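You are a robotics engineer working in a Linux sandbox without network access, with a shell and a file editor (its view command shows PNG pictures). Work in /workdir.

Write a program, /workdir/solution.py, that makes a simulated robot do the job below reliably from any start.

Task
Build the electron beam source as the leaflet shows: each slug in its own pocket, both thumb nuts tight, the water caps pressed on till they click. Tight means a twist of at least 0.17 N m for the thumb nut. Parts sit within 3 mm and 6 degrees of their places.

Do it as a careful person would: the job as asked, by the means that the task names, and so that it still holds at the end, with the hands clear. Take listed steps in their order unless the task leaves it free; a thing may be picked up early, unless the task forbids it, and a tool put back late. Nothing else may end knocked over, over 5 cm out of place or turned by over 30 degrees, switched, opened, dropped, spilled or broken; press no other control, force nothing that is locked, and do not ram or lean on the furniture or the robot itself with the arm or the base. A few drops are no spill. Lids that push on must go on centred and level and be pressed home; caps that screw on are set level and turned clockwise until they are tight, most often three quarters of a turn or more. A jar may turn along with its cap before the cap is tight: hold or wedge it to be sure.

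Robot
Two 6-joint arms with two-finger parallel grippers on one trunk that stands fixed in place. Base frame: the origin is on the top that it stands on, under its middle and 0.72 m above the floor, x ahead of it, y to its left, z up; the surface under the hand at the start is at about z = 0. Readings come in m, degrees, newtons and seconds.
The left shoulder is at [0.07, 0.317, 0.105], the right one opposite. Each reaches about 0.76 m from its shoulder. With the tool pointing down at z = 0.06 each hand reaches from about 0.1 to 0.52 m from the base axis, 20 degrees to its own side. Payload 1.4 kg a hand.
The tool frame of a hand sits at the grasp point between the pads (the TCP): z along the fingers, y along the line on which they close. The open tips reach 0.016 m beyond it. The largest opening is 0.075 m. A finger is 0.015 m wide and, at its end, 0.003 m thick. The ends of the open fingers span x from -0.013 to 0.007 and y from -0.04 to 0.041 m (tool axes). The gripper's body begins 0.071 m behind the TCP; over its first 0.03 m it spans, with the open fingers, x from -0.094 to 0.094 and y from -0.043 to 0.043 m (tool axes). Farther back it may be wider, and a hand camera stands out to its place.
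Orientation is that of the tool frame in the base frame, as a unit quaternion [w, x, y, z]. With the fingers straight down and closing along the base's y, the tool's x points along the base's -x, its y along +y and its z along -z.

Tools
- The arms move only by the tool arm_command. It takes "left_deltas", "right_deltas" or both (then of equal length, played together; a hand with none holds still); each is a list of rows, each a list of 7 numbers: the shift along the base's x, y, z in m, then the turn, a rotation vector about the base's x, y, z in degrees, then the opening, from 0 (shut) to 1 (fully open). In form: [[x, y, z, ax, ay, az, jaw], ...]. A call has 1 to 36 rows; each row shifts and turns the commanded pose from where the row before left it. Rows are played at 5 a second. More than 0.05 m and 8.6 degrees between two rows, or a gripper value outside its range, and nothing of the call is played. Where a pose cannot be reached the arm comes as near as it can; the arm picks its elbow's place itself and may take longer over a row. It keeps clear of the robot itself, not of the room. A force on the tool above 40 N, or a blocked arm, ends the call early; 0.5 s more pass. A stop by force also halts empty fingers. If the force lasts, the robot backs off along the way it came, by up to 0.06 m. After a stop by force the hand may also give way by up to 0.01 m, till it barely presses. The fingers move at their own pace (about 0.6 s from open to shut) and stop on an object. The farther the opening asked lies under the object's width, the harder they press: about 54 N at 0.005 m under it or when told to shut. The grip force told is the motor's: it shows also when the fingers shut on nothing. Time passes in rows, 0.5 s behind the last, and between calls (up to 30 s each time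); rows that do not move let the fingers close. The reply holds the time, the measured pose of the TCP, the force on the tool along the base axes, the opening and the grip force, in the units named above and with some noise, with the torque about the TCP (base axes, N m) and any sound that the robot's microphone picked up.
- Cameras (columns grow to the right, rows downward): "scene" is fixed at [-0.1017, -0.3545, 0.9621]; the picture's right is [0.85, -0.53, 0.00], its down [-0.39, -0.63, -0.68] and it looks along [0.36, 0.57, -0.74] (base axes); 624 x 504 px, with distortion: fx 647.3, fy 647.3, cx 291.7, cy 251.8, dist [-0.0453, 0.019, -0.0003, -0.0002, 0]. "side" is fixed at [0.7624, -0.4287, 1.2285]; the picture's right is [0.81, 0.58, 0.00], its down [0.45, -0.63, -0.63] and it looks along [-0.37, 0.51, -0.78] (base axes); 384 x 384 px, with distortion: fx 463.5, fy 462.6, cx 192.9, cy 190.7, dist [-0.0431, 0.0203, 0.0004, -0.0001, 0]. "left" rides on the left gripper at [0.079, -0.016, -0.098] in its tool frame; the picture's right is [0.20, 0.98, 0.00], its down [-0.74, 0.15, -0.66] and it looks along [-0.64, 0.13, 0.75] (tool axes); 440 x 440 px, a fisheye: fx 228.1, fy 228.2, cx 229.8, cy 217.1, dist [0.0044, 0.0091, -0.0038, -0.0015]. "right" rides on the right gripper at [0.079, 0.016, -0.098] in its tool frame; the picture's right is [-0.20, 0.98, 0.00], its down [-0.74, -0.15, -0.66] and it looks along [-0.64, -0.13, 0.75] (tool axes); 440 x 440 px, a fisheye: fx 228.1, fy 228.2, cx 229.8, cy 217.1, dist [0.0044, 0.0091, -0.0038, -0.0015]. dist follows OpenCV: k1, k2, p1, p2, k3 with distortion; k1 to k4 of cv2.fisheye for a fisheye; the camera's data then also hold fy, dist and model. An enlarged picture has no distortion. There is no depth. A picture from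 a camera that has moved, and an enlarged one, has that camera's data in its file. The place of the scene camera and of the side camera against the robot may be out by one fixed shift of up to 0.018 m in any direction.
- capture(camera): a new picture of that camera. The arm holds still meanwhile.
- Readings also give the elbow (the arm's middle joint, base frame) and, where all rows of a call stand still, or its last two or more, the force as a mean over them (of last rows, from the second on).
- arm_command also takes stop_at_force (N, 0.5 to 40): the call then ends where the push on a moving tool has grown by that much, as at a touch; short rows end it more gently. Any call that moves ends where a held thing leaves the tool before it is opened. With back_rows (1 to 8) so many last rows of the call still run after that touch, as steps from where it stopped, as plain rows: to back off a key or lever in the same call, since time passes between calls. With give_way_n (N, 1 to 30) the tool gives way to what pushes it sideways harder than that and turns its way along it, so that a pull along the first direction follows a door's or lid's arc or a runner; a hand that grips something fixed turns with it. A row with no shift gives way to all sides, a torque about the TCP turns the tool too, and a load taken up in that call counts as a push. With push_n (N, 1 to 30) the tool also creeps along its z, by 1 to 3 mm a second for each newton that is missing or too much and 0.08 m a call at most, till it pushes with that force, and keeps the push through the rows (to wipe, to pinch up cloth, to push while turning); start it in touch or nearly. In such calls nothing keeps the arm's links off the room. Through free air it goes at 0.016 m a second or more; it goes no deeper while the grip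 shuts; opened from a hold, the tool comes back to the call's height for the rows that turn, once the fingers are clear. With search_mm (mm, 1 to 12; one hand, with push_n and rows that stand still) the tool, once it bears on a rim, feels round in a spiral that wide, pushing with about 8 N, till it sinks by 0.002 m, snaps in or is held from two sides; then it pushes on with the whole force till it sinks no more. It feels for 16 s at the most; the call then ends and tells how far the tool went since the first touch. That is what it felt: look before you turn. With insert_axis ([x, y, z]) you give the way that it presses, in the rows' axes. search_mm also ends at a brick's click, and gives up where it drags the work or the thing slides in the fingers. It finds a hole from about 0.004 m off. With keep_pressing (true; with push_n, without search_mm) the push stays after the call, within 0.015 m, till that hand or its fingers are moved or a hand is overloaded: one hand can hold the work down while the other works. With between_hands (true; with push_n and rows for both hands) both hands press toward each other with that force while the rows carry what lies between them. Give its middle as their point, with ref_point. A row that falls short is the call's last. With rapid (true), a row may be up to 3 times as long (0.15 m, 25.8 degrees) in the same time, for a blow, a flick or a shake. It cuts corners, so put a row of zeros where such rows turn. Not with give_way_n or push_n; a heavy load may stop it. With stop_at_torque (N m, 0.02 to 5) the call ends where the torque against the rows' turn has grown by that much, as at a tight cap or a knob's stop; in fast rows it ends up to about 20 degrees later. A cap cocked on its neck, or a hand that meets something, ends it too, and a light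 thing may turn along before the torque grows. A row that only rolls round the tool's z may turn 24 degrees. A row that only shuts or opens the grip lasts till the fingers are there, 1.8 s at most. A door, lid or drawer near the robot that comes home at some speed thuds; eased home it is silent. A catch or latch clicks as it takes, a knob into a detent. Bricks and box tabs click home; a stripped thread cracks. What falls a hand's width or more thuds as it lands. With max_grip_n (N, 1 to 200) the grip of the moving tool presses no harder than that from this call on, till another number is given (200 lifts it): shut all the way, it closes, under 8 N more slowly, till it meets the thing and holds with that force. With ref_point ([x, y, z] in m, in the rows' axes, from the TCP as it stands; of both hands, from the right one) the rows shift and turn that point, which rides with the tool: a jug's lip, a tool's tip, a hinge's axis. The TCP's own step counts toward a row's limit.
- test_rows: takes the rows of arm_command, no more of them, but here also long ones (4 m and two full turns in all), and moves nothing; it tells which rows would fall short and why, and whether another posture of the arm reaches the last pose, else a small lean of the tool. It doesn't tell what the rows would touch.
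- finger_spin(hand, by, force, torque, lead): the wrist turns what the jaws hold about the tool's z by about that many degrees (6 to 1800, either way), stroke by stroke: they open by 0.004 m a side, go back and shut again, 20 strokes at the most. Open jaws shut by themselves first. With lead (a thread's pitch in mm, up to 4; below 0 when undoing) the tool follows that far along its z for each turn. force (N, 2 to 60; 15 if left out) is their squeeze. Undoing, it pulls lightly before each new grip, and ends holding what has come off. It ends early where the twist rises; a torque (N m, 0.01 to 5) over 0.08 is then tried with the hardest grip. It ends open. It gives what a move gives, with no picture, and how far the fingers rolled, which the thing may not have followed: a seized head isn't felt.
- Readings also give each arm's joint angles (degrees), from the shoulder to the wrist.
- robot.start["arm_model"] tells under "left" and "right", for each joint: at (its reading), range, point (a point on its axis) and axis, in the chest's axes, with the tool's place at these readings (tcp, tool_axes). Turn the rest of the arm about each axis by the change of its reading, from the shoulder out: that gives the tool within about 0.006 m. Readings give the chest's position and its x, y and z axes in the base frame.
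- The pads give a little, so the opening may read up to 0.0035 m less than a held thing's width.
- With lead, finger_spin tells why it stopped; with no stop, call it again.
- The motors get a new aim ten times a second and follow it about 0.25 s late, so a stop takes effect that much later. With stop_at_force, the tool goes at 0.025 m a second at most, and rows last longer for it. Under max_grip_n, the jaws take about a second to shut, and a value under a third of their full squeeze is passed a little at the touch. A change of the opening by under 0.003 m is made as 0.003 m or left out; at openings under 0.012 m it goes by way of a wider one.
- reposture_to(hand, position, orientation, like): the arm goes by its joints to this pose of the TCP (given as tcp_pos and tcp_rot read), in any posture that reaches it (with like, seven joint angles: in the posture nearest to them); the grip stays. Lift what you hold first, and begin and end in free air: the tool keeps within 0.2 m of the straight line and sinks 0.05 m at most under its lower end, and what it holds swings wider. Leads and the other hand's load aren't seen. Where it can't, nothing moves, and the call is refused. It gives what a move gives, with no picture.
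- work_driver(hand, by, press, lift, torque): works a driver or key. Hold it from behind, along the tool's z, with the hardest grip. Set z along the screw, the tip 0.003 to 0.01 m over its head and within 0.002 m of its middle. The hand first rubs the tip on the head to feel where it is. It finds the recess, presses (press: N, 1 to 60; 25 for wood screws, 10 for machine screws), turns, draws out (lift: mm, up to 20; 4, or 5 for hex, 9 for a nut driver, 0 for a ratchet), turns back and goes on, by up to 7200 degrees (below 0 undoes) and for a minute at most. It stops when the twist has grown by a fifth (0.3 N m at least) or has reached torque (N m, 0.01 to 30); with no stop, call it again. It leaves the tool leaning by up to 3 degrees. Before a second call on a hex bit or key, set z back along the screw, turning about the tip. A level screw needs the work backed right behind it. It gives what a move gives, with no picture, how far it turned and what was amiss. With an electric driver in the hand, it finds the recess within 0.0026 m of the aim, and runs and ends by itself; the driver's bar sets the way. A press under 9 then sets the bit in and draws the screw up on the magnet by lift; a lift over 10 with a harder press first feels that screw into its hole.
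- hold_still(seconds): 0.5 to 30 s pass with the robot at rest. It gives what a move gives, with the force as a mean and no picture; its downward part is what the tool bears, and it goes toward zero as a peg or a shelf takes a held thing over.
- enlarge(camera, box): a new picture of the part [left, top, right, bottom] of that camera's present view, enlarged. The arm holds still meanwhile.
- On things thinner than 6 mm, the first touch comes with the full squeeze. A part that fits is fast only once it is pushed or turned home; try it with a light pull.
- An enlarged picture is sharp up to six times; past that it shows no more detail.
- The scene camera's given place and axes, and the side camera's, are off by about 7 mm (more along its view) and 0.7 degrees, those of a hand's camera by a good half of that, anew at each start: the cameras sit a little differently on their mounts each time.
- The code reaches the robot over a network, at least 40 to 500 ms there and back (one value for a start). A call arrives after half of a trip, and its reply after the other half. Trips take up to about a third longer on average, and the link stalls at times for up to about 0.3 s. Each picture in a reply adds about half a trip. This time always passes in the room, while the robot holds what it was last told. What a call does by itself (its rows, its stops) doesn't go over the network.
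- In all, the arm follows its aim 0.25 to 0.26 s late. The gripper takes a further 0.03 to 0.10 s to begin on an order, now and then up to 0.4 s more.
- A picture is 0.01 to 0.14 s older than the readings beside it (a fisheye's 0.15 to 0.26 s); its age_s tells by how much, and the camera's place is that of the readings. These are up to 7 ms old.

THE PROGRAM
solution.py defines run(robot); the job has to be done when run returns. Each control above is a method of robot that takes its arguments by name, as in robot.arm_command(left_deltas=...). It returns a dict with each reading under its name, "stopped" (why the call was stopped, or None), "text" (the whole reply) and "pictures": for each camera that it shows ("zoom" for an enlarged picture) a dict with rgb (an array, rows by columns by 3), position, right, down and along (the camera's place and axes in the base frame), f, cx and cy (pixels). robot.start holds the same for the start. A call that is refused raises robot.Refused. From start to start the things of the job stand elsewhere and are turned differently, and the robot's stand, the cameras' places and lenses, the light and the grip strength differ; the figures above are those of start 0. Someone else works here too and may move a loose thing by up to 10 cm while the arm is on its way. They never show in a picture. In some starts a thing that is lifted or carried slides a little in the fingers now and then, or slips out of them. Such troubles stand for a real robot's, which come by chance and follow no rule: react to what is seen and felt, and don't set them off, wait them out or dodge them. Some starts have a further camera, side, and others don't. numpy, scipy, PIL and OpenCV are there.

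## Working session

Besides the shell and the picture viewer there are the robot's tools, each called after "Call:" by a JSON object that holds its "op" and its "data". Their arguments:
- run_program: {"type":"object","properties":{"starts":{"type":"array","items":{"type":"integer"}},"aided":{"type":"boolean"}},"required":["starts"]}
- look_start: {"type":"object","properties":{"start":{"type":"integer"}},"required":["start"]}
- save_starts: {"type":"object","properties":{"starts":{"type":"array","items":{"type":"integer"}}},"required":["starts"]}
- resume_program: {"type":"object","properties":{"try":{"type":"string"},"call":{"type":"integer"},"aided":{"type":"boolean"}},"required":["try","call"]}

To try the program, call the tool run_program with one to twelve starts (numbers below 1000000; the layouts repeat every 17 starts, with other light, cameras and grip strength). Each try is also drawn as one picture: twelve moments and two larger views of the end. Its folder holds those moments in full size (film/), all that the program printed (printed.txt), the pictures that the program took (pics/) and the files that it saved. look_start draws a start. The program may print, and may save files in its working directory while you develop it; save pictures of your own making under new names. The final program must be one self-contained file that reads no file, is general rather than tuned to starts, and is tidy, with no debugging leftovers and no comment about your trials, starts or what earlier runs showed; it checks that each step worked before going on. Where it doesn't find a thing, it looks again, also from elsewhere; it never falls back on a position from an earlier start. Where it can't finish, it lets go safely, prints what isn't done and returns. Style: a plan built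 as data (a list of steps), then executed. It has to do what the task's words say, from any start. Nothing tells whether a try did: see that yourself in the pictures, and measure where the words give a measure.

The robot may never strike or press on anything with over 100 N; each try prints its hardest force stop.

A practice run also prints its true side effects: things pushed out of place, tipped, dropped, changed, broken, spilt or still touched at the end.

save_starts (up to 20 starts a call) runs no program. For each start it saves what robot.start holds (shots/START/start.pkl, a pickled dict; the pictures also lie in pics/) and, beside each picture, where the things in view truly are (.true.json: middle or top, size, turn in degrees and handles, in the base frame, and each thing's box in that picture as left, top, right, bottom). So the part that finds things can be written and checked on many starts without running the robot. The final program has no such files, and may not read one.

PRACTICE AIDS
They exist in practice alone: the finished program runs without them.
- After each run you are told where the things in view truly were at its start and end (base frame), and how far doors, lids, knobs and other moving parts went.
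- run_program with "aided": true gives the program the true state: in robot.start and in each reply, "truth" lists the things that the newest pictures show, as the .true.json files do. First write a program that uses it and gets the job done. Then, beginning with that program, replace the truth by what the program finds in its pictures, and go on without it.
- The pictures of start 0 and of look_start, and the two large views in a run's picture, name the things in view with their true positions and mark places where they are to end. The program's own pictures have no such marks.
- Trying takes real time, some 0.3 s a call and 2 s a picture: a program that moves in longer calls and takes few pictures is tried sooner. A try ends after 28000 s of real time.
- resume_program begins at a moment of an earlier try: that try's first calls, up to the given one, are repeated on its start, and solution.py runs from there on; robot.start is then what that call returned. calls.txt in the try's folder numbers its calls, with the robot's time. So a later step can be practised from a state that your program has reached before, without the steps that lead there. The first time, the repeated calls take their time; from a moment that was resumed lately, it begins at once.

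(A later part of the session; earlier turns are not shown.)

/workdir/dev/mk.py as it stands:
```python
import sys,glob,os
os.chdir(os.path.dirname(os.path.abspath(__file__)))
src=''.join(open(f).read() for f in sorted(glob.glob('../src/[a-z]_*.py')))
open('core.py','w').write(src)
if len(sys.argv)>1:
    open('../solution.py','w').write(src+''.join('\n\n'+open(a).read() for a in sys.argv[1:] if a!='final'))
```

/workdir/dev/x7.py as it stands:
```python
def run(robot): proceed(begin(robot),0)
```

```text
truly, at the start (base frame, m): crucible liner middle [0.41, 0.571, 0.009], turned -121.0 degrees; copper slug middle [0.103, 0.505, 0.012], turned 53.0 degrees; crucible liner middle [0.265, 0.577, 0.009], turned 93.0 degrees; alumina slug middle [0.26, 0.456, 0.012], turned -168.0 degrees; crucible liner middle [0.428, 0.3, 0.009], turned 170.0 degrees; nitride slug middle [0.159, 0.188, 0.012], turned -135.0 degrees; crucible liner middle [0.187, 0.406, 0.009], turned -89.0 degrees; chromia slug middle [0.303, 0.418, 0.012], turned -106.0 degrees; divider cross middle [0.425, 0.422, 0.026], turned 34.0 degrees; pole piece middle [0.405, -0.005, 0.038], turned -90.0 degrees; pole piece middle [0.405, -0.075, 0.038], turned 90.0 degrees; ceramic insulator middle [0.172, 0.354, 0.009], turned -107.0 degrees; ceramic insulator middle [0.423, 0.159, 0.009], turned -60.0 degrees; emitter block middle [0.215, 0.03, 0.007], turned 124.0 degrees; thumb nut middle [0.445, 0.066, 0.007], turned 100.0 degrees; thumb nut middle [0.08, 0.125, 0.007], turned 72.0 degrees
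truly, at the end (base frame, m): crucible liner middle [0.284, 0.2, 0.052], turned -73.0 degrees; copper slug middle [0.284, 0.2, 0.059], turned -36.0 degrees; crucible liner middle [0.335, 0.15, 0.052], turned 83.0 degrees; alumina slug middle [0.285, 0.15, 0.059], turned 122.0 degrees; crucible liner middle [0.334, 0.2, 0.052], turned 139.0 degrees; nitride slug middle [0.334, 0.15, 0.059], turned -60.0 degrees; crucible liner middle [0.284, 0.15, 0.051], turned 177.0 degrees; chromia slug middle [0.334, 0.2, 0.059], turned -149.0 degrees; divider cross middle [0.309, 0.176, 0.068], turned 0.0 degrees; pole piece middle [0.31, 0.26, 0.045], turned -90.0 degrees; pole piece middle [0.31, 0.09, 0.045], turned -90.0 degrees; ceramic insulator middle [0.202, 0.149, 0.021], turned 108.0 degrees; ceramic insulator middle [0.202, 0.201, 0.021], turned -152.0 degrees; emitter block middle [0.202, 0.175, 0.037], turned 89.0 degrees; thumb nut middle [0.202, 0.201, 0.051], turned -2.0 degrees; thumb nut middle [0.202, 0.149, 0.051], turned -149.0 degrees
Done: place the liner at x 40, y 25 mm on the plate
Done: place the liner at x 40, y -25 mm on the plate
Done: place the liner at x -10, y -25 mm on the plate
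Done: place the liner at x -10, y 25 mm on the plate
Done: place the green slug at x 40, y 25 mm on the plate
Done: place the yellow slug at x 40, y -25 mm on the plate
Done: place the white slug at x -10, y -25 mm on the plate
Done: place the orange slug at x -10, y 25 mm on the plate
Done: place the cross at x 15, y 0 mm on the plate
Done: place the pole piece at x 15, y 85 mm on the plate
Done: place the pole piece at x 15, y -85 mm on the plate
Done: place the insulator at x -93, y 26 mm on the plate
Done: place the insulator at x -93, y -26 mm on the plate
Done: place the emitter at x -93, y 0 mm on the plate
Trouble: the left arm did not get there: stopped in row 5 (left hand): the held thing left the tool; the commanded pose is now the measured one
Done: place the nut at x -93, y 26 mm on the plate
Done: tighten the nut at x -93, y 26 mm on the plate
Trouble: the nut is not where it was
Done: place the nut at x -93, y -26 mm on the plate
Done: tighten the nut at x -93, y -26 mm on the plate
Done: press on the blue cap at x 100, y 35 mm on the plate
Done: press on the red cap at x 100, y -35 mm on the plate

start 113: the program ran to its end; ended at 1395 s after 893 calls; force stops 1, the hardest at 46 N; side effects: none; picture: runs/039_start113/film.png
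truly, at the start (base frame, m): crucible liner middle [0.284, 0.281, 0.009], turned -154.0 degrees; copper slug middle [0.382, 0.052, 0.012], turned -124.0 degrees; crucible liner middle [0.268, 0.207, 0.009], turned -80.0 degrees; alumina slug middle [0.087, -0.053, 0.012], turned 33.0 degrees; crucible liner middle [0.259, 0.061, 0.009], turned 66.0 degrees; nitride slug middle [-0.025, 0.266, 0.012], turned -168.0 degrees; crucible liner middle [0.105, 0.009, 0.009], turned -178.0 degrees; chromia slug middle [0.389, 0.282, 0.012], turned -170.0 degrees; divider cross middle [0.368, 0.162, 0.026], turned 101.0 degrees; pole piece middle [0.355, -0.255, 0.038], turned -90.0 degrees; pole piece middle [0.355, -0.325, 0.038], turned 90.0 degrees; ceramic insulator middle [0.118, -0.4, 0.009], turned -134.0 degrees; ceramic insulator middle [0.411, -0.097, 0.009], turned 85.0 degrees; emitter block middle [0.053, -0.15, 0.007], turned -104.0 degrees; thumb nut middle [0.312, -0.392, 0.007], turned 47.0 degrees; thumb nut middle [0.182, -0.192, 0.007], turned -174.0 degrees
truly, at the end (base frame, m): crucible liner middle [0.236, -0.05, 0.052], turned 55.0 degrees; copper slug middle [0.234, -0.049, 0.059], turned -156.0 degrees; crucible liner middle [0.235, -0.099, 0.052], turned -123.0 degrees; alumina slug middle [0.235, -0.1, 0.059], turned 8.0 degrees; crucible liner middle [0.286, -0.05, 0.051], turned 149.0 degrees; nitride slug middle [0.283, -0.101, 0.059], turned -2.0 degrees; crucible liner middle [0.284, -0.101, 0.052], turned 137.0 degrees; chromia slug middle [0.284, -0.051, 0.059], turned 148.0 degrees; divider cross middle [0.26, -0.075, 0.068], turned 90.0 degrees; pole piece middle [0.26, 0.01, 0.045], turned -90.0 degrees; pole piece middle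 [0.26, -0.16, 0.045], turned -90.0 degrees; ceramic insulator middle [0.152, -0.101, 0.021], turned -56.0 degrees; ceramic insulator middle [0.152, -0.049, 0.021], turned -120.0 degrees; emitter block middle [0.152, -0.075, 0.037], turned -90.0 degrees; thumb nut middle [0.152, -0.049, 0.051], turned 152.0 degrees; thumb nut middle [0.152, -0.101, 0.051], turned -29.0 degrees
Done: place the liner at x 40, y 25 mm on the plate
Done: place the liner at x 40, y -25 mm on the plate
Done: place the liner at x -10, y -25 mm on the plate
Done: place the liner at x -10, y 25 mm on the plate
Done: place the green slug at x 40, y 25 mm on the plate
Trouble: the yellow slug does not show well from over it
Done: place the yellow slug at x 40, y -25 mm on the plate
Done: place the white slug at x -10, y -25 mm on the plate
Done: place the orange slug at x -10, y 25 mm on the plate
Done: place the cross at x 15, y 0 mm on the plate
Done: place the pole piece at x 15, y 85 mm on the plate
Trouble: the pole piece does not show well from over it
Done: place the pole piece at x 15, y -85 mm on the plate
Done: place the insulator at x -93, y 26 mm on the plate
Done: place the insulator at x -93, y -26 mm on the plate
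Done: place the emitter at x -93, y 0 mm on the plate
Done: place the nut at x -93, y 26 mm on the plate
Done: tighten the nut at x -93, y 26 mm on the plate
Done: place the nut at x -93, y -26 mm on the plate
Done: tighten the nut at x -93, y -26 mm on the plate
Done: press on the blue cap at x 100, y 35 mm on the plate
Done: press on the red cap at x 100, y -35 mm on the plate
```

```bash
cd /workdir; ls runs/039_start113; ls runs/039_start113/pics | tail -8; ls runs/039_start113/pics | wc -l; tail -12 runs/039_start113/calls.txt | cut -c1-250; grep -n -i "force" runs/039_start113/calls.txt | grep -v stop_at_force | cut -c1-250 | head
```

```text
calls.txt
film
film.png
pics
printed.txt
solution.py
929_zoom.json
929_zoom.png
930_zoom.json
930_zoom.png
946_zoom.json
946_zoom.png
947_zoom.json
947_zoom.png
432
882 1378.6 s arm_command
883 1379.8 s arm_command
884 1381.0 s arm_command
885 1381.9 s arm_command
886 1383.1 s arm_command
887 1384.9 s arm_command
888 1385.1 s enlarge
889 1385.4 s enlarge
890 1386.7 s arm_command
891 1388.0 s arm_command
892 1389.4 s arm_command
893 1394.8 s arm_command
```

```bash
cd /workdir; cat > dev/ends.py <<'E'
import sys,glob,cv2,numpy as np,re
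ims=[]
for d in sorted(glob.glob(f'/workdir/runs/{sys.argv[1]}_start*'),key=lambda s:int(s.split('start')[1])):
    z=sorted(glob.glob(d+'/pics/*_zoom.png'),key=lambda s:int(re.findall(r'(\d+)_zoom',s)[0]))
    im=cv2.resize(cv2.imread(z[int(sys.argv[2]) if len(sys.argv)>2 else -2]),(400,400),interpolation=cv2.INTER_AREA)
    cv2.putText(im,d.split('start')[1],(5,25),0,0.8,(0,255,255),2); ims.append(im)
while len(ims)%4: ims.append(ims[0]*0)
cv2.imwrite('/workdir/pics/a.png',np.vstack([np.hstack(ims[i:i+4]) for i in range(0,len(ims),4)]))
E
python dev/ends.py 039
```

```text
(no output)
```

View /workdir/pics/a.png

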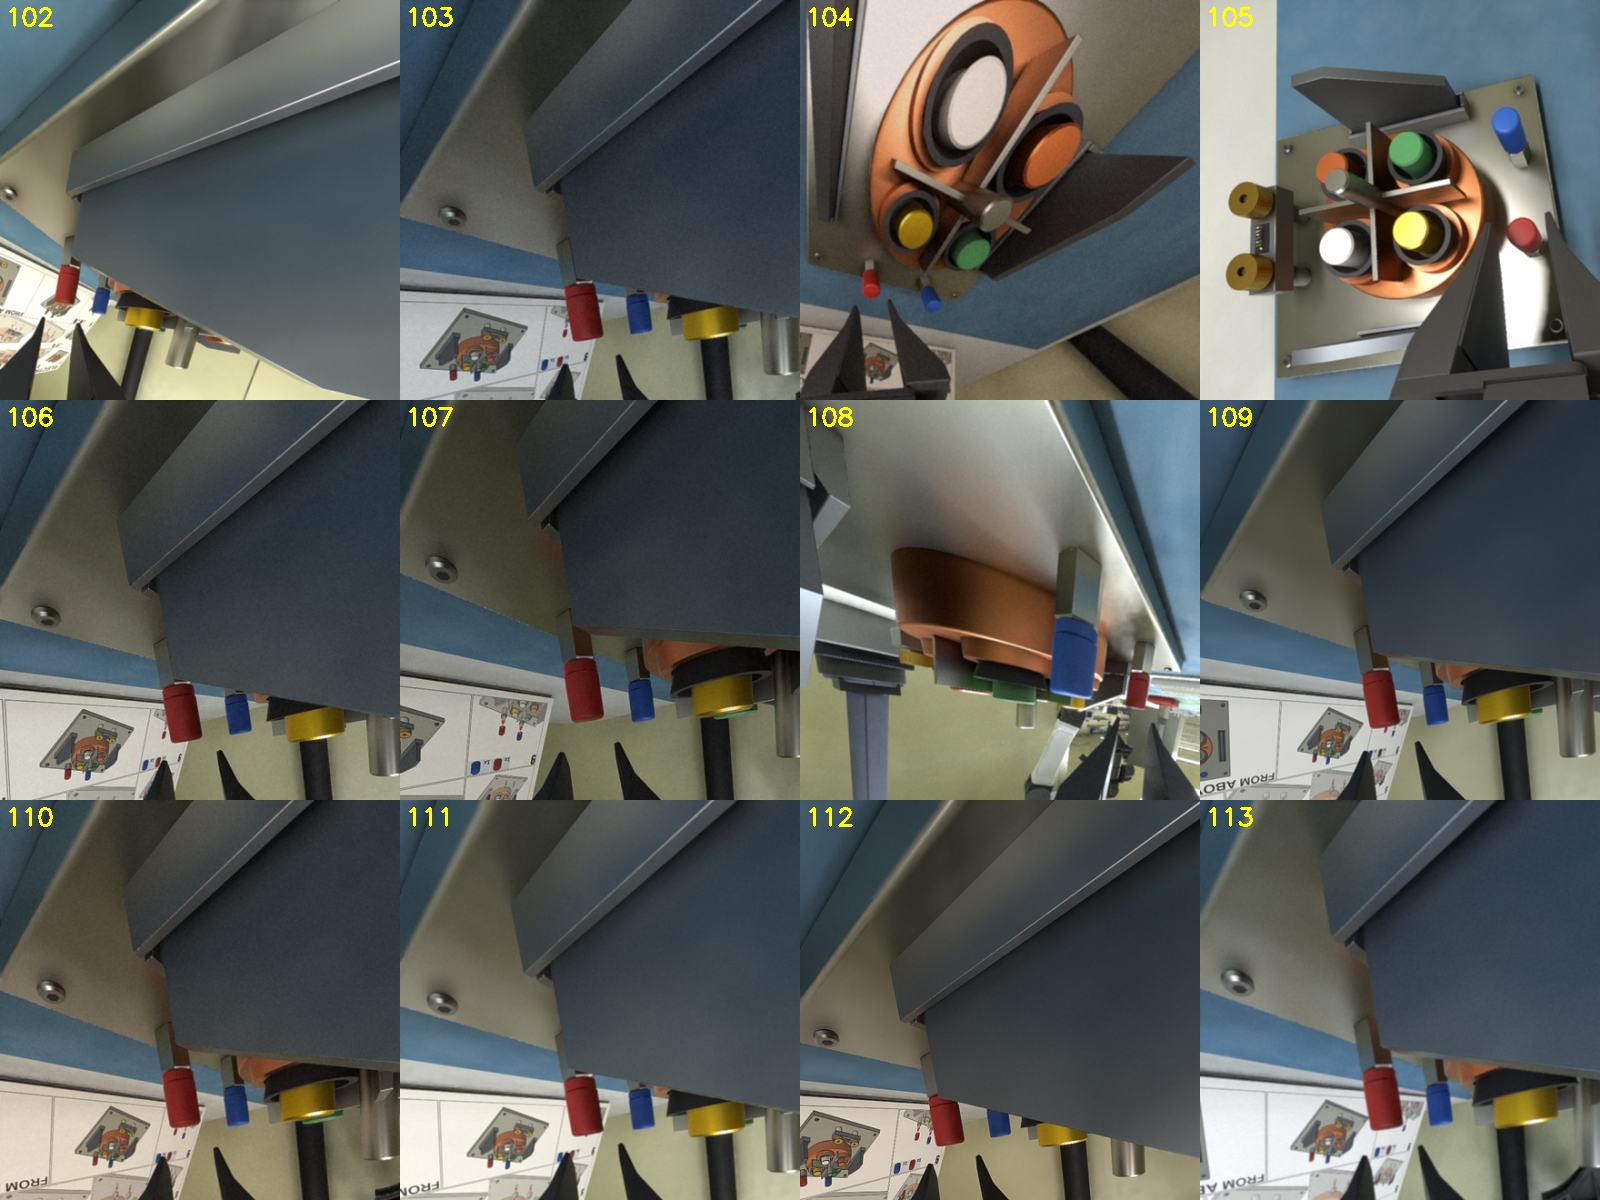

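```bash
cd /workdir/dev; cp ../solution.py final_039.py; python mk.py dbg.py x7.py
```

```text
(no output)
```

Call:
{"op": "run_program", "data": {"starts": [113,114,115,116,117,118,119,120,121,122,123,130]}}

```text
start 113: the program ran to its end; ended at 1477 s after 966 calls; force stops 1, the hardest at 49 N; side effects: none; picture: runs/040_start113/film.png
truly, at the start (base frame, m): crucible liner middle [0.284, 0.281, 0.009], turned -154.0 degrees; copper slug middle [0.382, 0.052, 0.012], turned -124.0 degrees; crucible liner middle [0.268, 0.207, 0.009], turned -80.0 degrees; alumina slug middle [0.087, -0.053, 0.012], turned 33.0 degrees; crucible liner middle [0.259, 0.061, 0.009], turned 66.0 degrees; nitride slug middle [-0.025, 0.266, 0.012], turned -168.0 degrees; crucible liner middle [0.105, 0.009, 0.009], turned -178.0 degrees; chromia slug middle [0.389, 0.282, 0.012], turned -170.0 degrees; divider cross middle [0.368, 0.162, 0.026], turned 101.0 degrees; pole piece middle [0.355, -0.255, 0.038], turned -90.0 degrees; pole piece middle [0.355, -0.325, 0.038], turned 90.0 degrees; ceramic insulator middle [0.118, -0.4, 0.009], turned -134.0 degrees; ceramic insulator middle [0.411, -0.097, 0.009], turned 85.0 degrees; emitter block middle [0.053, -0.15, 0.007], turned -104.0 degrees; thumb nut middle [0.312, -0.392, 0.007], turned 47.0 degrees; thumb nut middle [0.182, -0.192, 0.007], turned -174.0 degrees
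truly, at the end (base frame, m): crucible liner middle [0.236, -0.05, 0.052], turned 56.0 degrees; copper slug middle [0.234, -0.05, 0.059], turned -150.0 degrees; crucible liner middle [0.235, -0.101, 0.052], turned -124.0 degrees; alumina slug middle [0.234, -0.102, 0.059], turned 11.0 degrees; crucible liner middle [0.285, -0.051, 0.051], turned 160.0 degrees; nitride slug middle [0.285, -0.102, 0.059], turned -17.0 degrees; crucible liner middle [0.285, -0.101, 0.052], turned 136.0 degrees; chromia slug middle [0.284, -0.05, 0.059], turned 146.0 degrees; divider cross middle [0.259, -0.074, 0.068], turned 90.0 degrees; pole piece middle [0.26, 0.01, 0.045], turned -90.0 degrees; pole piece middle [0.26, -0.16, 0.045], turned -90.0 degrees; ceramic insulator middle [0.152, -0.101, 0.021], turned -55.0 degrees; ceramic insulator middle [0.152, -0.049, 0.021], turned -135.0 degrees; emitter block middle [0.152, -0.074, 0.037], turned -90.0 degrees; thumb nut middle [0.152, -0.049, 0.051], turned 130.0 degrees; thumb nut middle [0.152, -0.101, 0.051], turned -36.0 degrees
missing {} leaflet [216.4  27.4   0.    0.    0.    4. ]
Trouble: the yellow slug does not show well from over it
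Trouble: the pole piece does not show well from over it
all done
cpu 121 calls 966

start 114: the program ran to its end; ended at 1686 s after 990 calls; force stops 0; side effects: none; picture: runs/040_start114/film.png
truly, at the start (base frame, m): crucible liner middle [0.142, 0.105, 0.009], turned -169.0 degrees; copper slug middle [0.535, 0.235, 0.012], turned 72.0 degrees; crucible liner middle [0.261, 0.122, 0.009], turned -126.0 degrees; alumina slug middle [0.282, 0.24, 0.012], turned 97.0 degrees; crucible liner middle [0.163, -0.031, 0.009], turned 2.0 degrees; nitride slug middle [0.224, 0.331, 0.012], turned 80.0 degrees; crucible liner middle [0.228, 0.227, 0.009], turned -21.0 degrees; chromia slug middle [0.236, 0.041, 0.012], turned -103.0 degrees; divider cross middle [0.421, 0.159, 0.026], turned -86.0 degrees; pole piece middle [0.455, -0.255, 0.038], turned -90.0 degrees; pole piece middle [0.455, -0.325, 0.038], turned 90.0 degrees; ceramic insulator middle [0.232, -0.2, 0.009], turned 58.0 degrees; ceramic insulator middle [0.181, -0.393, 0.009], turned -7.0 degrees; emitter block middle [0.127, -0.477, 0.007], turned 159.0 degrees; thumb nut middle [0.178, -0.147, 0.007], turned 178.0 degrees; thumb nut middle [0.363, -0.47, 0.007], turned -121.0 degrees
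truly, at the end (base frame, m): crucible liner middle [0.386, -0.1, 0.052], turned 163.0 degrees; copper slug middle [0.335, -0.049, 0.059], turned 40.0 degrees; crucible liner middle [0.334, -0.099, 0.051], turned -159.0 degrees; alumina slug middle [0.333, -0.1, 0.059], turned 144.0 degrees; crucible liner middle [0.386, -0.049, 0.052], turned -142.0 degrees; nitride slug middle [0.386, -0.099, 0.059], turned -30.0 degrees; crucible liner middle [0.335, -0.05, 0.052], turned 171.0 degrees; chromia slug middle [0.385, -0.049, 0.059], turned -138.0 degrees; divider cross middle [0.36, -0.074, 0.068], turned -89.0 degrees; pole piece middle [0.36, 0.01, 0.045], turned -90.0 degrees; pole piece middle [0.36, -0.16, 0.045], turned -90.0 degrees; ceramic insulator middle [0.252, -0.049, 0.021], turned 69.0 degrees; ceramic insulator middle [0.252, -0.101, 0.021], turned -179.0 degrees; emitter block middle [0.252, -0.076, 0.037], turned -90.0 degrees; thumb nut middle [0.049, -0.024, 0.012], turned 36.0 degrees; thumb nut middle [0.252, -0.049, 0.051], turned -38.0 degrees
missing {} leaflet [218.8  46.2   0.    0.    0.    7.5]
Trouble: the right arm did not get there: stopped in row 5 (right hand): the held thing left the tool; the commanded pose is now the measured one
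LOST nut [-165.9  -70.6   43.8]
Trouble: the left arm did not get there: stopped in row 5 (left hand): the held thing left the tool; the commanded pose is now the measured one
LOST nut [ 38.6 292.   63. ]
Trouble: no nut is found
Trouble: no nut is found
Trouble: no nut is found
gave up at 16 place the nut at x -93, y -26 mm on the plate
cpu 232 calls 990

start 115: the program ran to its end; ended at 1753 s after 876 calls; force stops 0; side effects: none; picture: runs/040_start115/film.png
truly, at the start (base frame, m): crucible liner middle [0.132, -0.22, 0.009], turned -68.0 degrees; copper slug middle [0.141, 0.222, 0.012], turned 171.0 degrees; crucible liner middle [0.306, 0.291, 0.009], turned -124.0 degrees; alumina slug middle [0.124, 0.07, 0.012], turned -77.0 degrees; crucible liner middle [0.258, 0.083, 0.009], turned -154.0 degrees; nitride slug middle [0.094, 0.146, 0.012], turned 88.0 degrees; crucible liner middle [0.46, 0.207, 0.009], turned 161.0 degrees; chromia slug middle [0.237, 0.217, 0.012], turned 20.0 degrees; divider cross middle [0.405, 0.075, 0.026], turned -119.0 degrees; pole piece middle [0.405, -0.255, 0.038], turned -90.0 degrees; pole piece middle [0.405, -0.325, 0.038], turned 90.0 degrees; ceramic insulator middle [0.506, -0.373, 0.009], turned -39.0 degrees; ceramic insulator middle [0.333, -0.244, 0.009], turned -175.0 degrees; emitter block middle [0.29, -0.403, 0.007], turned 163.0 degrees; thumb nut middle [0.228, -0.217, 0.007], turned 100.0 degrees; thumb nut middle [0.441, -0.19, 0.007], turned -134.0 degrees
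truly, at the end (base frame, m): crucible liner middle [0.284, -0.05, 0.052], turned 99.0 degrees; copper slug middle [0.284, -0.05, 0.059], turned -153.0 degrees; crucible liner middle [0.336, -0.051, 0.052], turned 71.0 degrees; alumina slug middle [0.284, -0.1, 0.059], turned -91.0 degrees; crucible liner middle [0.334, -0.1, 0.052], turned 177.0 degrees; nitride slug middle [0.333, -0.101, 0.059], turned 20.0 degrees; crucible liner middle [0.285, -0.099, 0.051], turned 114.0 degrees; chromia slug middle [0.337, -0.05, 0.059], turned -113.0 degrees; divider cross middle [0.309, -0.074, 0.068], turned 180.0 degrees; pole piece middle [0.31, 0.01, 0.045], turned -90.0 degrees; pole piece middle [0.31, -0.16, 0.045], turned -90.0 degrees; ceramic insulator middle [0.202, -0.101, 0.021], turned 14.0 degrees; ceramic insulator middle [0.202, -0.049, 0.021], turned -74.0 degrees; emitter block middle [0.202, -0.075, 0.037], turned -90.0 degrees; thumb nut middle [0.202, -0.101, 0.051], turned -158.0 degrees; thumb nut middle [0.202, -0.049, 0.051], turned -9.0 degrees
missing {} leaflet [234.7 -10.5   0.    0.    0.    2.6]
Trouble: the right arm did not get there: row 2 (row 2: the arm would meet the robot's body; short by 0.011 m and 0.0 degrees)
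all done
cpu 98 calls 876

start 116: the program ran to its end; ended at 1902 s after 1064 calls; force stops 0; side effects: none; picture: runs/040_start116/film.png
truly, at the start (base frame, m): crucible liner middle [0.575, 0.561, 0.009], turned 6.0 degrees; copper slug middle [0.331, 0.72, 0.012], turned 158.0 degrees; crucible liner middle [0.399, 0.598, 0.009], turned 153.0 degrees; alumina slug middle [0.562, 0.626, 0.012], turned 161.0 degrees; crucible liner middle [0.203, 0.677, 0.009], turned -175.0 degrees; nitride slug middle [0.276, 0.621, 0.012], turned 151.0 degrees; crucible liner middle [0.196, 0.433, 0.009], turned 126.0 degrees; chromia slug middle [0.377, 0.685, 0.012], turned -46.0 degrees; divider cross middle [0.374, 0.477, 0.026], turned 22.0 degrees; pole piece middle [0.455, 0.145, 0.038], turned -90.0 degrees; pole piece middle [0.455, 0.075, 0.038], turned 90.0 degrees; ceramic insulator middle [0.128, 0.182, 0.009], turned 148.0 degrees; ceramic insulator middle [0.582, 0.027, 0.009], turned -163.0 degrees; emitter block middle [0.097, 0.061, 0.007], turned -109.0 degrees; thumb nut middle [0.327, 0.009, 0.007], turned -129.0 degrees; thumb nut middle [0.311, 0.169, 0.007], turned -103.0 degrees
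truly, at the end (base frame, m): crucible liner middle [0.335, 0.35, 0.051], turned 39.0 degrees; copper slug middle [0.334, 0.349, 0.059], turned 111.0 degrees; crucible liner middle [0.335, 0.301, 0.051], turned 5.0 degrees; alumina slug middle [0.335, 0.299, 0.059], turned 123.0 degrees; crucible liner middle [0.385, 0.35, 0.052], turned 76.0 degrees; nitride slug middle [0.385, 0.3, 0.06], turned 84.0 degrees; crucible liner middle [0.385, 0.3, 0.052], turned 81.0 degrees; chromia slug middle [0.385, 0.35, 0.059], turned -82.0 degrees; divider cross middle [0.359, 0.325, 0.068], turned 0.0 degrees; pole piece middle [0.36, 0.41, 0.045], turned -90.0 degrees; pole piece middle [0.36, 0.24, 0.045], turned -90.0 degrees; ceramic insulator middle [0.252, 0.351, 0.021], turned -78.0 degrees; ceramic insulator middle [0.252, 0.299, 0.021], turned -106.0 degrees; emitter block middle [0.251, 0.325, 0.037], turned 90.0 degrees; thumb nut middle [0.252, 0.299, 0.051], turned -60.0 degrees; thumb nut middle [0.252, 0.351, 0.051], turned -65.0 degrees
missing {} leaflet [193.3 -49.    0.    0.    0.    0.2]
Trouble: the left arm did not get there: stopped in row 6 (left hand): the held thing left the tool; the commanded pose is now the measured one
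LOST emitter [-176.3 -417.3   55.1]
Trouble: the left arm did not get there: stopped in row 4 (left hand): the held thing left the tool; the commanded pose is now the measured one
LOST nut [ -18.5 -315.2   36.5]
all done
cpu 138 calls 1064

start 117: the program ran to its end; ended at 1775 s after 1001 calls; force stops 0; side effects: none; picture: runs/040_start117/film.png
truly, at the start (base frame, m): crucible liner middle [0.509, 0.411, 0.009], turned 78.0 degrees; copper slug middle [0.058, 0.099, 0.012], turned 33.0 degrees; crucible liner middle [0.176, -0.05, 0.009], turned -87.0 degrees; alumina slug middle [0.381, 0.344, 0.012], turned -77.0 degrees; crucible liner middle [0.277, 0.341, 0.009], turned 109.0 degrees; nitride slug middle [0.133, 0.403, 0.012], turned -151.0 degrees; crucible liner middle [0.487, 0.114, 0.009], turned -107.0 degrees; chromia slug middle [0.439, 0.334, 0.012], turned 110.0 degrees; divider cross middle [0.352, 0.176, 0.026], turned -55.0 degrees; pole piece middle [0.455, -0.155, 0.038], turned -90.0 degrees; pole piece middle [0.455, -0.225, 0.038], turned 90.0 degrees; ceramic insulator middle [0.506, -0.298, 0.009], turned 122.0 degrees; ceramic insulator middle [0.183, -0.225, 0.009], turned -136.0 degrees; emitter block middle [0.372, -0.363, 0.007], turned 177.0 degrees; thumb nut middle [0.349, -0.3, 0.007], turned -64.0 degrees; thumb nut middle [0.142, -0.308, 0.007], turned -13.0 degrees
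truly, at the end (base frame, m): crucible liner middle [0.336, 0.05, 0.052], turned -60.0 degrees; copper slug middle [0.336, 0.051, 0.059], turned -71.0 degrees; crucible liner middle [0.384, 0.0, 0.052], turned -102.0 degrees; alumina slug middle [0.335, 0.0, 0.059], turned -138.0 degrees; crucible liner middle [0.385, 0.05, 0.051], turned 68.0 degrees; nitride slug middle [0.386, 0.0, 0.059], turned -81.0 degrees; crucible liner middle [0.335, 0.0, 0.051], turned -136.0 degrees; chromia slug middle [0.384, 0.051, 0.059], turned 68.0 degrees; divider cross middle [0.36, 0.025, 0.068], turned -90.0 degrees; pole piece middle [0.36, 0.11, 0.045], turned -90.0 degrees; pole piece middle [0.36, -0.06, 0.045], turned -90.0 degrees; ceramic insulator middle [0.252, 0.052, 0.021], turned 179.0 degrees; emitter block middle [0.251, 0.025, 0.037], turned -90.0 degrees; thumb nut middle [0.252, 0.051, 0.051], turned -112.0 degrees; thumb nut middle [0.252, -0.001, 0.051], turned 20.0 degrees; water cap middle [0.445, 0.06, 0.051], turned 120.0 degrees
missing {} leaflet [195.7 105.4   0.    0.    0.   -3.1]
Trouble: the nut is not where it was
Trouble: the right arm did not get there: row 4 (row 4: the arm would meet the robot's body; short by 0.005 m and 1.0 degrees)
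all done
cpu 141 calls 1001

start 118: the program ran to its end; ended at 1362 s after 925 calls; force stops 0; side effects: none; picture: runs/040_start118/film.png
truly, at the start (base frame, m): crucible liner middle [0.202, -0.073, 0.009], turned -67.0 degrees; copper slug middle [0.49, 0.38, 0.012], turned -113.0 degrees; crucible liner middle [0.241, 0.344, 0.009], turned 103.0 degrees; alumina slug middle [0.29, 0.288, 0.012], turned -123.0 degrees; crucible liner middle [0.139, 0.102, 0.009], turned 4.0 degrees; nitride slug middle [0.438, 0.262, 0.012], turned 74.0 degrees; crucible liner middle [0.148, 0.181, 0.009], turned 43.0 degrees; chromia slug middle [0.169, 0.369, 0.012], turned 49.0 degrees; divider cross middle [0.488, 0.156, 0.026], turned 65.0 degrees; pole piece middle [0.455, -0.155, 0.038], turned -90.0 degrees; pole piece middle [0.455, -0.225, 0.038], turned 90.0 degrees; ceramic insulator middle [0.355, -0.187, 0.009], turned 64.0 degrees; ceramic insulator middle [0.581, -0.274, 0.009], turned 72.0 degrees; emitter block middle [0.281, -0.203, 0.007], turned -132.0 degrees; thumb nut middle [0.479, -0.346, 0.007], turned 17.0 degrees; thumb nut middle [0.207, -0.234, 0.007], turned -118.0 degrees
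truly, at the end (base frame, m): crucible liner middle [0.385, -0.001, 0.052], turned -69.0 degrees; copper slug middle [0.334, 0.051, 0.059], turned -160.0 degrees; crucible liner middle [0.335, 0.0, 0.051], turned 136.0 degrees; alumina slug middle [0.336, -0.001, 0.059], turned -61.0 degrees; crucible liner middle [0.385, 0.05, 0.052], turned 122.0 degrees; nitride slug middle [0.385, 0.0, 0.059], turned 33.0 degrees; crucible liner middle [0.335, 0.05, 0.052], turned 41.0 degrees; chromia slug middle [0.384, 0.05, 0.059], turned -167.0 degrees; divider cross middle [0.359, 0.026, 0.068], turned 0.0 degrees; pole piece middle [0.36, 0.11, 0.045], turned -90.0 degrees; pole piece middle [0.36, -0.06, 0.045], turned -90.0 degrees; ceramic insulator middle [0.252, 0.051, 0.021], turned -172.0 degrees; ceramic insulator middle [0.252, -0.001, 0.021], turned 130.0 degrees; emitter block middle [0.252, 0.025, 0.037], turned -90.0 degrees; thumb nut middle [0.252, 0.051, 0.051], turned -102.0 degrees; thumb nut middle [0.252, -0.001, 0.051], turned -37.0 degrees
missing {} leaflet [223.2  -1.6   0.    0.    0.    0.3]
Trouble: the blue cap does not click
all done
cpu 97 calls 925

start 119: the program ran to its end; ended at 1508 s after 940 calls; force stops 0; side effects: none; picture: runs/040_start119/film.png
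truly, at the start (base frame, m): crucible liner middle [0.452, 0.61, 0.009], turned -100.0 degrees; copper slug middle [0.315, 0.649, 0.012], turned -141.0 degrees; crucible liner middle [0.199, 0.286, 0.009], turned 119.0 degrees; alumina slug middle [0.203, 0.439, 0.012], turned -143.0 degrees; crucible liner middle [0.066, 0.688, 0.009], turned 26.0 degrees; nitride slug middle [0.385, 0.663, 0.012], turned 68.0 degrees; crucible liner middle [0.318, 0.732, 0.009], turned -101.0 degrees; chromia slug middle [0.343, 0.458, 0.012], turned -47.0 degrees; divider cross middle [0.309, 0.556, 0.026], turned 11.0 degrees; pole piece middle [0.455, 0.145, 0.038], turned -90.0 degrees; pole piece middle [0.455, 0.075, 0.038], turned 90.0 degrees; ceramic insulator middle [0.305, -0.021, 0.009], turned -143.0 degrees; ceramic insulator middle [0.389, -0.108, 0.009], turned 91.0 degrees; emitter block middle [0.485, 0.235, 0.007], turned -86.0 degrees; thumb nut middle [0.507, -0.015, 0.007], turned 11.0 degrees; thumb nut middle [0.317, 0.106, 0.007], turned -125.0 degrees
truly, at the end (base frame, m): crucible liner middle [0.385, 0.3, 0.052], turned -144.0 degrees; copper slug middle [0.335, 0.349, 0.059], turned 79.0 degrees; crucible liner middle [0.336, 0.35, 0.051], turned 92.0 degrees; alumina slug middle [0.334, 0.299, 0.059], turned 167.0 degrees; crucible liner middle [0.385, 0.349, 0.052], turned -85.0 degrees; nitride slug middle [0.385, 0.299, 0.059], turned 23.0 degrees; crucible liner middle [0.335, 0.299, 0.051], turned -156.0 degrees; chromia slug middle [0.385, 0.348, 0.059], turned -64.0 degrees; divider cross middle [0.36, 0.325, 0.068], turned 92.0 degrees; pole piece middle [0.36, 0.41, 0.045], turned -90.0 degrees; pole piece middle [0.36, 0.24,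 0.045], turned -90.0 degrees; ceramic insulator middle [0.253, 0.351, 0.021], turned -49.0 degrees; ceramic insulator middle [0.252, 0.299, 0.021], turned -51.0 degrees; emitter block middle [0.253, 0.324, 0.037], turned 90.0 degrees; thumb nut middle [0.252, 0.299, 0.051], turned 44.0 degrees; thumb nut middle [0.252, 0.351, 0.051], turned -64.0 degrees
missing {} leaflet [202.5  96.    0.    0.    0.    3.3]
Trouble: the liner has been moved
Trouble: the yellow slug is not where it was
Trouble: the left arm did not get there: row 5 (row 5: joint 4 at its end (1 is at the shoulder); short by 0.01 m and 0.0 degrees)
all done
cpu 98 calls 940

start 120: the program ran to its end; ended at 1374 s after 904 calls; force stops 0; side effects: none; picture: runs/040_start120/film.png
truly, at the start (base frame, m): crucible liner middle [0.205, -0.057, 0.009], turned 11.0 degrees; copper slug middle [0.407, 0.22, 0.012], turned -86.0 degrees; crucible liner middle [0.486, 0.183, 0.009], turned -22.0 degrees; alumina slug middle [0.199, 0.092, 0.012], turned -80.0 degrees; crucible liner middle [0.269, 0.307, 0.009], turned 16.0 degrees; nitride slug middle [0.34, 0.169, 0.012], turned -175.0 degrees; crucible liner middle [0.265, 0.385, 0.009], turned 85.0 degrees; chromia slug middle [0.45, 0.364, 0.012], turned 158.0 degrees; divider cross middle [0.163, 0.187, 0.026], turned 0.0 degrees; pole piece middle [0.455, -0.155, 0.038], turned -90.0 degrees; pole piece middle [0.455, -0.225, 0.038], turned 90.0 degrees; ceramic insulator middle [0.511, -0.075, 0.009], turned 150.0 degrees; ceramic insulator middle [0.196, -0.16, 0.009], turned -77.0 degrees; emitter block middle [0.534, -0.334, 0.007], turned -166.0 degrees; thumb nut middle [0.274, -0.243, 0.007], turned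 -67.0 degrees; thumb nut middle [0.218, -0.108, 0.007], turned 94.0 degrees
truly, at the end (base frame, m): crucible liner middle [0.334, 0.0, 0.051], turned -46.0 degrees; copper slug middle [0.334, 0.05, 0.059], turned -81.0 degrees; crucible liner middle [0.334, 0.05, 0.052], turned 42.0 degrees; alumina slug middle [0.335, 0.0, 0.059], turned 32.0 degrees; crucible liner middle [0.384, 0.05, 0.052], turned -88.0 degrees; nitride slug middle [0.385, 0.001, 0.059], turned 167.0 degrees; crucible liner middle [0.384, 0.0, 0.052], turned 118.0 degrees; chromia slug middle [0.385, 0.05, 0.059], turned 18.0 degrees; divider cross middle [0.359, 0.024, 0.068], turned 90.0 degrees; pole piece middle [0.36, 0.11, 0.045], turned -90.0 degrees; pole piece middle [0.36, -0.06, 0.045], turned -90.0 degrees; ceramic insulator middle [0.252, -0.001, 0.021], turned 178.0 degrees; ceramic insulator middle [0.252, 0.051, 0.021], turned 13.0 degrees; emitter block middle [0.252, 0.026, 0.037], turned -90.0 degrees; thumb nut middle [0.252, 0.051, 0.051], turned -71.0 degrees; thumb nut middle [0.252, -0.001, 0.051], turned 29.0 degrees
missing {} leaflet [223.9 -43.3   0.    0.    0.    3.3]
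all done
cpu 93 calls 904

start 121: the program ran to its end; ended at 1603 s after 925 calls; force stops 0; side effects: none; picture: runs/040_start121/film.png
truly, at the start (base frame, m): crucible liner middle [0.278, 0.155, 0.009], turned -179.0 degrees; copper slug middle [0.218, 0.085, 0.012], turned -168.0 degrees; crucible liner middle [0.435, 0.247, 0.009], turned -79.0 degrees; alumina slug middle [0.546, 0.275, 0.012], turned -146.0 degrees; crucible liner middle [0.499, -0.083, 0.009], turned -119.0 degrees; nitride slug middle [0.326, 0.28, 0.012], turned -132.0 degrees; crucible liner middle [0.204, 0.246, 0.009], turned -173.0 degrees; chromia slug middle [0.548, 0.21, 0.012], turned -132.0 degrees; divider cross middle [0.392, 0.104, 0.026], turned 137.0 degrees; pole piece middle [0.455, -0.255, 0.038], turned -90.0 degrees; pole piece middle [0.455, -0.325, 0.038], turned 90.0 degrees; ceramic insulator middle [0.543, -0.032, 0.009], turned -19.0 degrees; ceramic insulator middle [0.18, -0.023, 0.009], turned 37.0 degrees; emitter block middle [0.171, -0.223, 0.007], turned 96.0 degrees; thumb nut middle [0.227, -0.505, 0.007], turned -106.0 degrees; thumb nut middle [0.318, -0.455, 0.007], turned 51.0 degrees
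truly, at the end (base frame, m): crucible liner middle [0.385, -0.101, 0.052], turned 148.0 degrees; copper slug middle [0.335, -0.05, 0.059], turned -165.0 degrees; crucible liner middle [0.386, -0.049, 0.052], turned -109.0 degrees; alumina slug middle [0.334, -0.099, 0.059], turned 164.0 degrees; crucible liner middle [0.335, -0.099, 0.052], turned -114.0 degrees; nitride slug middle [0.385, -0.101, 0.06], turned 115.0 degrees; crucible liner middle [0.335, -0.051, 0.052], turned 19.0 degrees; chromia slug middle [0.384, -0.05, 0.059], turned -162.0 degrees; divider cross middle [0.36, -0.075, 0.068], turned 90.0 degrees; pole piece middle [0.36, 0.01, 0.045], turned -90.0 degrees; pole piece middle [0.36, -0.16, 0.045], turned -90.0 degrees; ceramic insulator middle [0.252, -0.101, 0.021], turned -151.0 degrees; ceramic insulator middle [0.252, -0.049, 0.021], turned 59.0 degrees; emitter block middle [0.252, -0.075, 0.037], turned 90.0 degrees; thumb nut middle [0.252, -0.101, 0.051], turned -30.0 degrees; thumb nut middle [0.252, -0.049, 0.051], turned 128.0 degrees
missing {} leaflet [236.    6.4   0.    0.    0.    0.9]
Trouble: the liner is not where it was
Trouble: the left arm did not get there: stopped in row 6 (left hand): the held thing left the tool; the commanded pose is now the measured one
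LOST cross [ 60.4 120.3  92.4]
Trouble: the pole piece has slid in the fingers
Trouble: the right arm did not get there: stopped in row 4 (right hand): the held thing left the tool; the commanded pose is now the measured one
LOST nut [ -79.1 -399.7   60.7]
all done
cpu 101 calls 925

start 122: the program ran to its end; ended at 1711 s after 1068 calls; force stops 0; side effects: none; picture: runs/040_start122/film.png
truly, at the start (base frame, m): crucible liner middle [0.325, 0.111, 0.009], turned -2.0 degrees; copper slug middle [0.332, 0.258, 0.012], turned 68.0 degrees; crucible liner middle [0.169, 0.184, 0.009], turned 61.0 degrees; alumina slug middle [0.546, 0.176, 0.012], turned 9.0 degrees; crucible liner middle [0.154, 0.0, 0.009], turned -148.0 degrees; nitride slug middle [0.618, 0.186, 0.012], turned -17.0 degrees; crucible liner middle [0.437, 0.262, 0.009], turned -120.0 degrees; chromia slug middle [0.249, 0.073, 0.012], turned -127.0 degrees; divider cross middle [0.445, 0.135, 0.026], turned -82.0 degrees; pole piece middle [0.455, -0.255, 0.038], turned -90.0 degrees; pole piece middle [0.455, -0.325, 0.038], turned 90.0 degrees; ceramic insulator middle [0.413, -0.2, 0.009], turned -101.0 degrees; ceramic insulator middle [0.466, 0.045, 0.009], turned -126.0 degrees; emitter block middle [0.241, -0.339, 0.007], turned 116.0 degrees; thumb nut middle [0.267, -0.474, 0.007], turned 168.0 degrees; thumb nut middle [0.338, -0.325, 0.007], turned -40.0 degrees
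truly, at the end (base frame, m): crucible liner middle [0.384, -0.1, 0.052], turned -28.0 degrees; copper slug middle [0.335, -0.051, 0.059], turned 29.0 degrees; crucible liner middle [0.335, -0.049, 0.051], turned -71.0 degrees; alumina slug middle [0.335, -0.099, 0.058], turned -31.0 degrees; crucible liner middle [0.385, -0.049, 0.052], turned 96.0 degrees; nitride slug middle [0.386, -0.1, 0.059], turned -154.0 degrees; crucible liner middle [0.335, -0.1, 0.051], turned 177.0 degrees; chromia slug middle [0.385, -0.05, 0.059], turned -161.0 degrees; divider cross middle [0.36, -0.075, 0.068], turned -90.0 degrees; pole piece middle [0.36, 0.01, 0.045], turned -90.0 degrees; pole piece middle [0.36, -0.16, 0.045], turned -90.0 degrees; ceramic insulator middle [0.252, -0.049, 0.021], turned 31.0 degrees; ceramic insulator middle [0.252, -0.101, 0.021], turned -86.0 degrees; emitter block middle [0.252, -0.076, 0.037], turned -90.0 degrees; thumb nut middle [0.252, -0.101, 0.051], turned -39.0 degrees; thumb nut middle [0.252, -0.049, 0.051], turned 14.0 degrees
missing {} leaflet [192.9   6.7   0.    0.    0.   -2.4]
Trouble: the left hand is held up by something
Trouble: the right arm did not get there: stopped in row 14 (right hand): the held thing left the tool; the commanded pose is now the measured one
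LOST nut [ -55.3 -193.6   76.4]
Trouble: the right arm did not get there: stopped in row 20 (right hand): the held thing left the tool; the commanded pose is now the measured one
LOST nut [ -49.5 -270.4  100.8]
Trouble: the red cap does not click
all done
cpu 174 calls 1068

start 123: the program ran to its end; ended at 1743 s after 974 calls; force stops 0; side effects: none; picture: runs/040_start123/film.png
truly, at the start (base frame, m): crucible liner middle [0.201, 0.467, 0.009], turned -22.0 degrees; copper slug middle [0.233, 0.528, 0.012], turned -2.0 degrees; crucible liner middle [0.255, 0.395, 0.009], turned 132.0 degrees; alumina slug middle [0.512, 0.626, 0.012], turned -23.0 degrees; crucible liner middle [0.482, 0.245, 0.009], turned -45.0 degrees; nitride slug middle [0.184, 0.257, 0.012], turned 107.0 degrees; crucible liner middle [0.118, 0.539, 0.009], turned 147.0 degrees; chromia slug middle [0.392, 0.633, 0.012], turned -115.0 degrees; divider cross middle [0.378, 0.495, 0.026], turned -120.0 degrees; pole piece middle [0.455, 0.045, 0.038], turned -90.0 degrees; pole piece middle [0.455, -0.025, 0.038], turned 90.0 degrees; ceramic insulator middle [0.172, 0.202, 0.009], turned -177.0 degrees; ceramic insulator middle [0.246, 0.104, 0.009], turned -41.0 degrees; emitter block middle [0.241, -0.051, 0.007], turned 0.0 degrees; thumb nut middle [0.305, -0.122, 0.007], turned 69.0 degrees; thumb nut middle [0.16, 0.098, 0.007], turned -168.0 degrees
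truly, at the end (base frame, m): crucible liner middle [0.384, 0.2, 0.052], turned -81.0 degrees; copper slug middle [0.333, 0.251, 0.059], turned -63.0 degrees; crucible liner middle [0.335, 0.2, 0.052], turned 101.0 degrees; alumina slug middle [0.334, 0.2, 0.059], turned -124.0 degrees; crucible liner middle [0.334, 0.25, 0.052], turned -47.0 degrees; nitride slug middle [0.383, 0.199, 0.059], turned 81.0 degrees; crucible liner middle [0.384, 0.251, 0.052], turned 55.0 degrees; chromia slug middle [0.384, 0.252, 0.059], turned -136.0 degrees; divider cross middle [0.359, 0.224, 0.068], turned 0.0 degrees; pole piece middle [0.36, 0.31, 0.045], turned -90.0 degrees; pole piece middle [0.36, 0.14, 0.045], turned -90.0 degrees; ceramic insulator middle [0.251, 0.199, 0.021], turned 97.0 degrees; ceramic insulator middle [0.252, 0.251, 0.021], turned -60.0 degrees; emitter block middle [0.251, 0.225, 0.037], turned -90.0 degrees; thumb nut middle [0.252, 0.199, 0.051], turned -133.0 degrees; thumb nut middle [0.252, 0.251, 0.051], turned -102.0 degrees
missing {} leaflet [220.8 -26.6   0.    0.    0.   -3.6]
Trouble: the cross is not where it was
Trouble: the blue cap does not click
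all done
cpu 114 calls 974

start 130: the program ran to its end; ended at 1298 s after 829 calls; force stops 0; side effects: none; picture: runs/040_start130/film.png
truly, at the start (base frame, m): crucible liner middle [0.284, 0.281, 0.009], turned -154.0 degrees; copper slug middle [0.382, 0.052, 0.012], turned -124.0 degrees; crucible liner middle [0.268, 0.207, 0.009], turned -80.0 degrees; alumina slug middle [0.087, -0.053, 0.012], turned 33.0 degrees; crucible liner middle [0.259, 0.061, 0.009], turned 66.0 degrees; nitride slug middle [-0.025, 0.266, 0.012], turned -168.0 degrees; crucible liner middle [0.105, 0.009, 0.009], turned -178.0 degrees; chromia slug middle [0.389, 0.282, 0.012], turned -170.0 degrees; divider cross middle [0.368, 0.162, 0.026], turned 101.0 degrees; pole piece middle [0.355, -0.255, 0.038], turned -90.0 degrees; pole piece middle [0.355, -0.325, 0.038], turned 90.0 degrees; ceramic insulator middle [0.118, -0.4, 0.009], turned -134.0 degrees; ceramic insulator middle [0.411, -0.097, 0.009], turned 85.0 degrees; emitter block middle [0.053, -0.15, 0.007], turned -104.0 degrees; thumb nut middle [0.312, -0.392, 0.007], turned 47.0 degrees; water cap middle [0.147, 0.08, 0.009], turned 48.0 degrees
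truly, at the end (base frame, m): crucible liner middle [0.235, -0.049, 0.052], turned -109.0 degrees; copper slug middle [0.235, -0.049, 0.059], turned -154.0 degrees; crucible liner middle [0.235, -0.099, 0.052], turned -128.0 degrees; alumina slug middle [0.236, -0.1, 0.059], turned -3.0 degrees; crucible liner middle [0.285, -0.051, 0.052], turned -57.0 degrees; nitride slug middle [0.285, -0.101, 0.059], turned -5.0 degrees; crucible liner middle [0.284, -0.1, 0.052], turned 138.0 degrees; chromia slug middle [0.284, -0.05, 0.059], turned 142.0 degrees; divider cross middle [0.259, -0.075, 0.068], turned 90.0 degrees; pole piece middle [0.26, 0.01, 0.045], turned -90.0 degrees; pole piece middle [0.26, -0.16, 0.045], turned -90.0 degrees; ceramic insulator middle [0.152, -0.101, 0.021], turned -60.0 degrees; ceramic insulator middle [0.152, -0.049, 0.021], turned -130.0 degrees; emitter block middle [0.152, -0.074, 0.037], turned -90.0 degrees; thumb nut middle [0.152, -0.049, 0.051], turned 143.0 degrees; thumb nut middle [0.152, -0.101, 0.051], turned 32.0 degrees
missing {} leaflet [216.3  26.9   0.    0.    0.    4.1]
all done
cpu 128 calls 829
```

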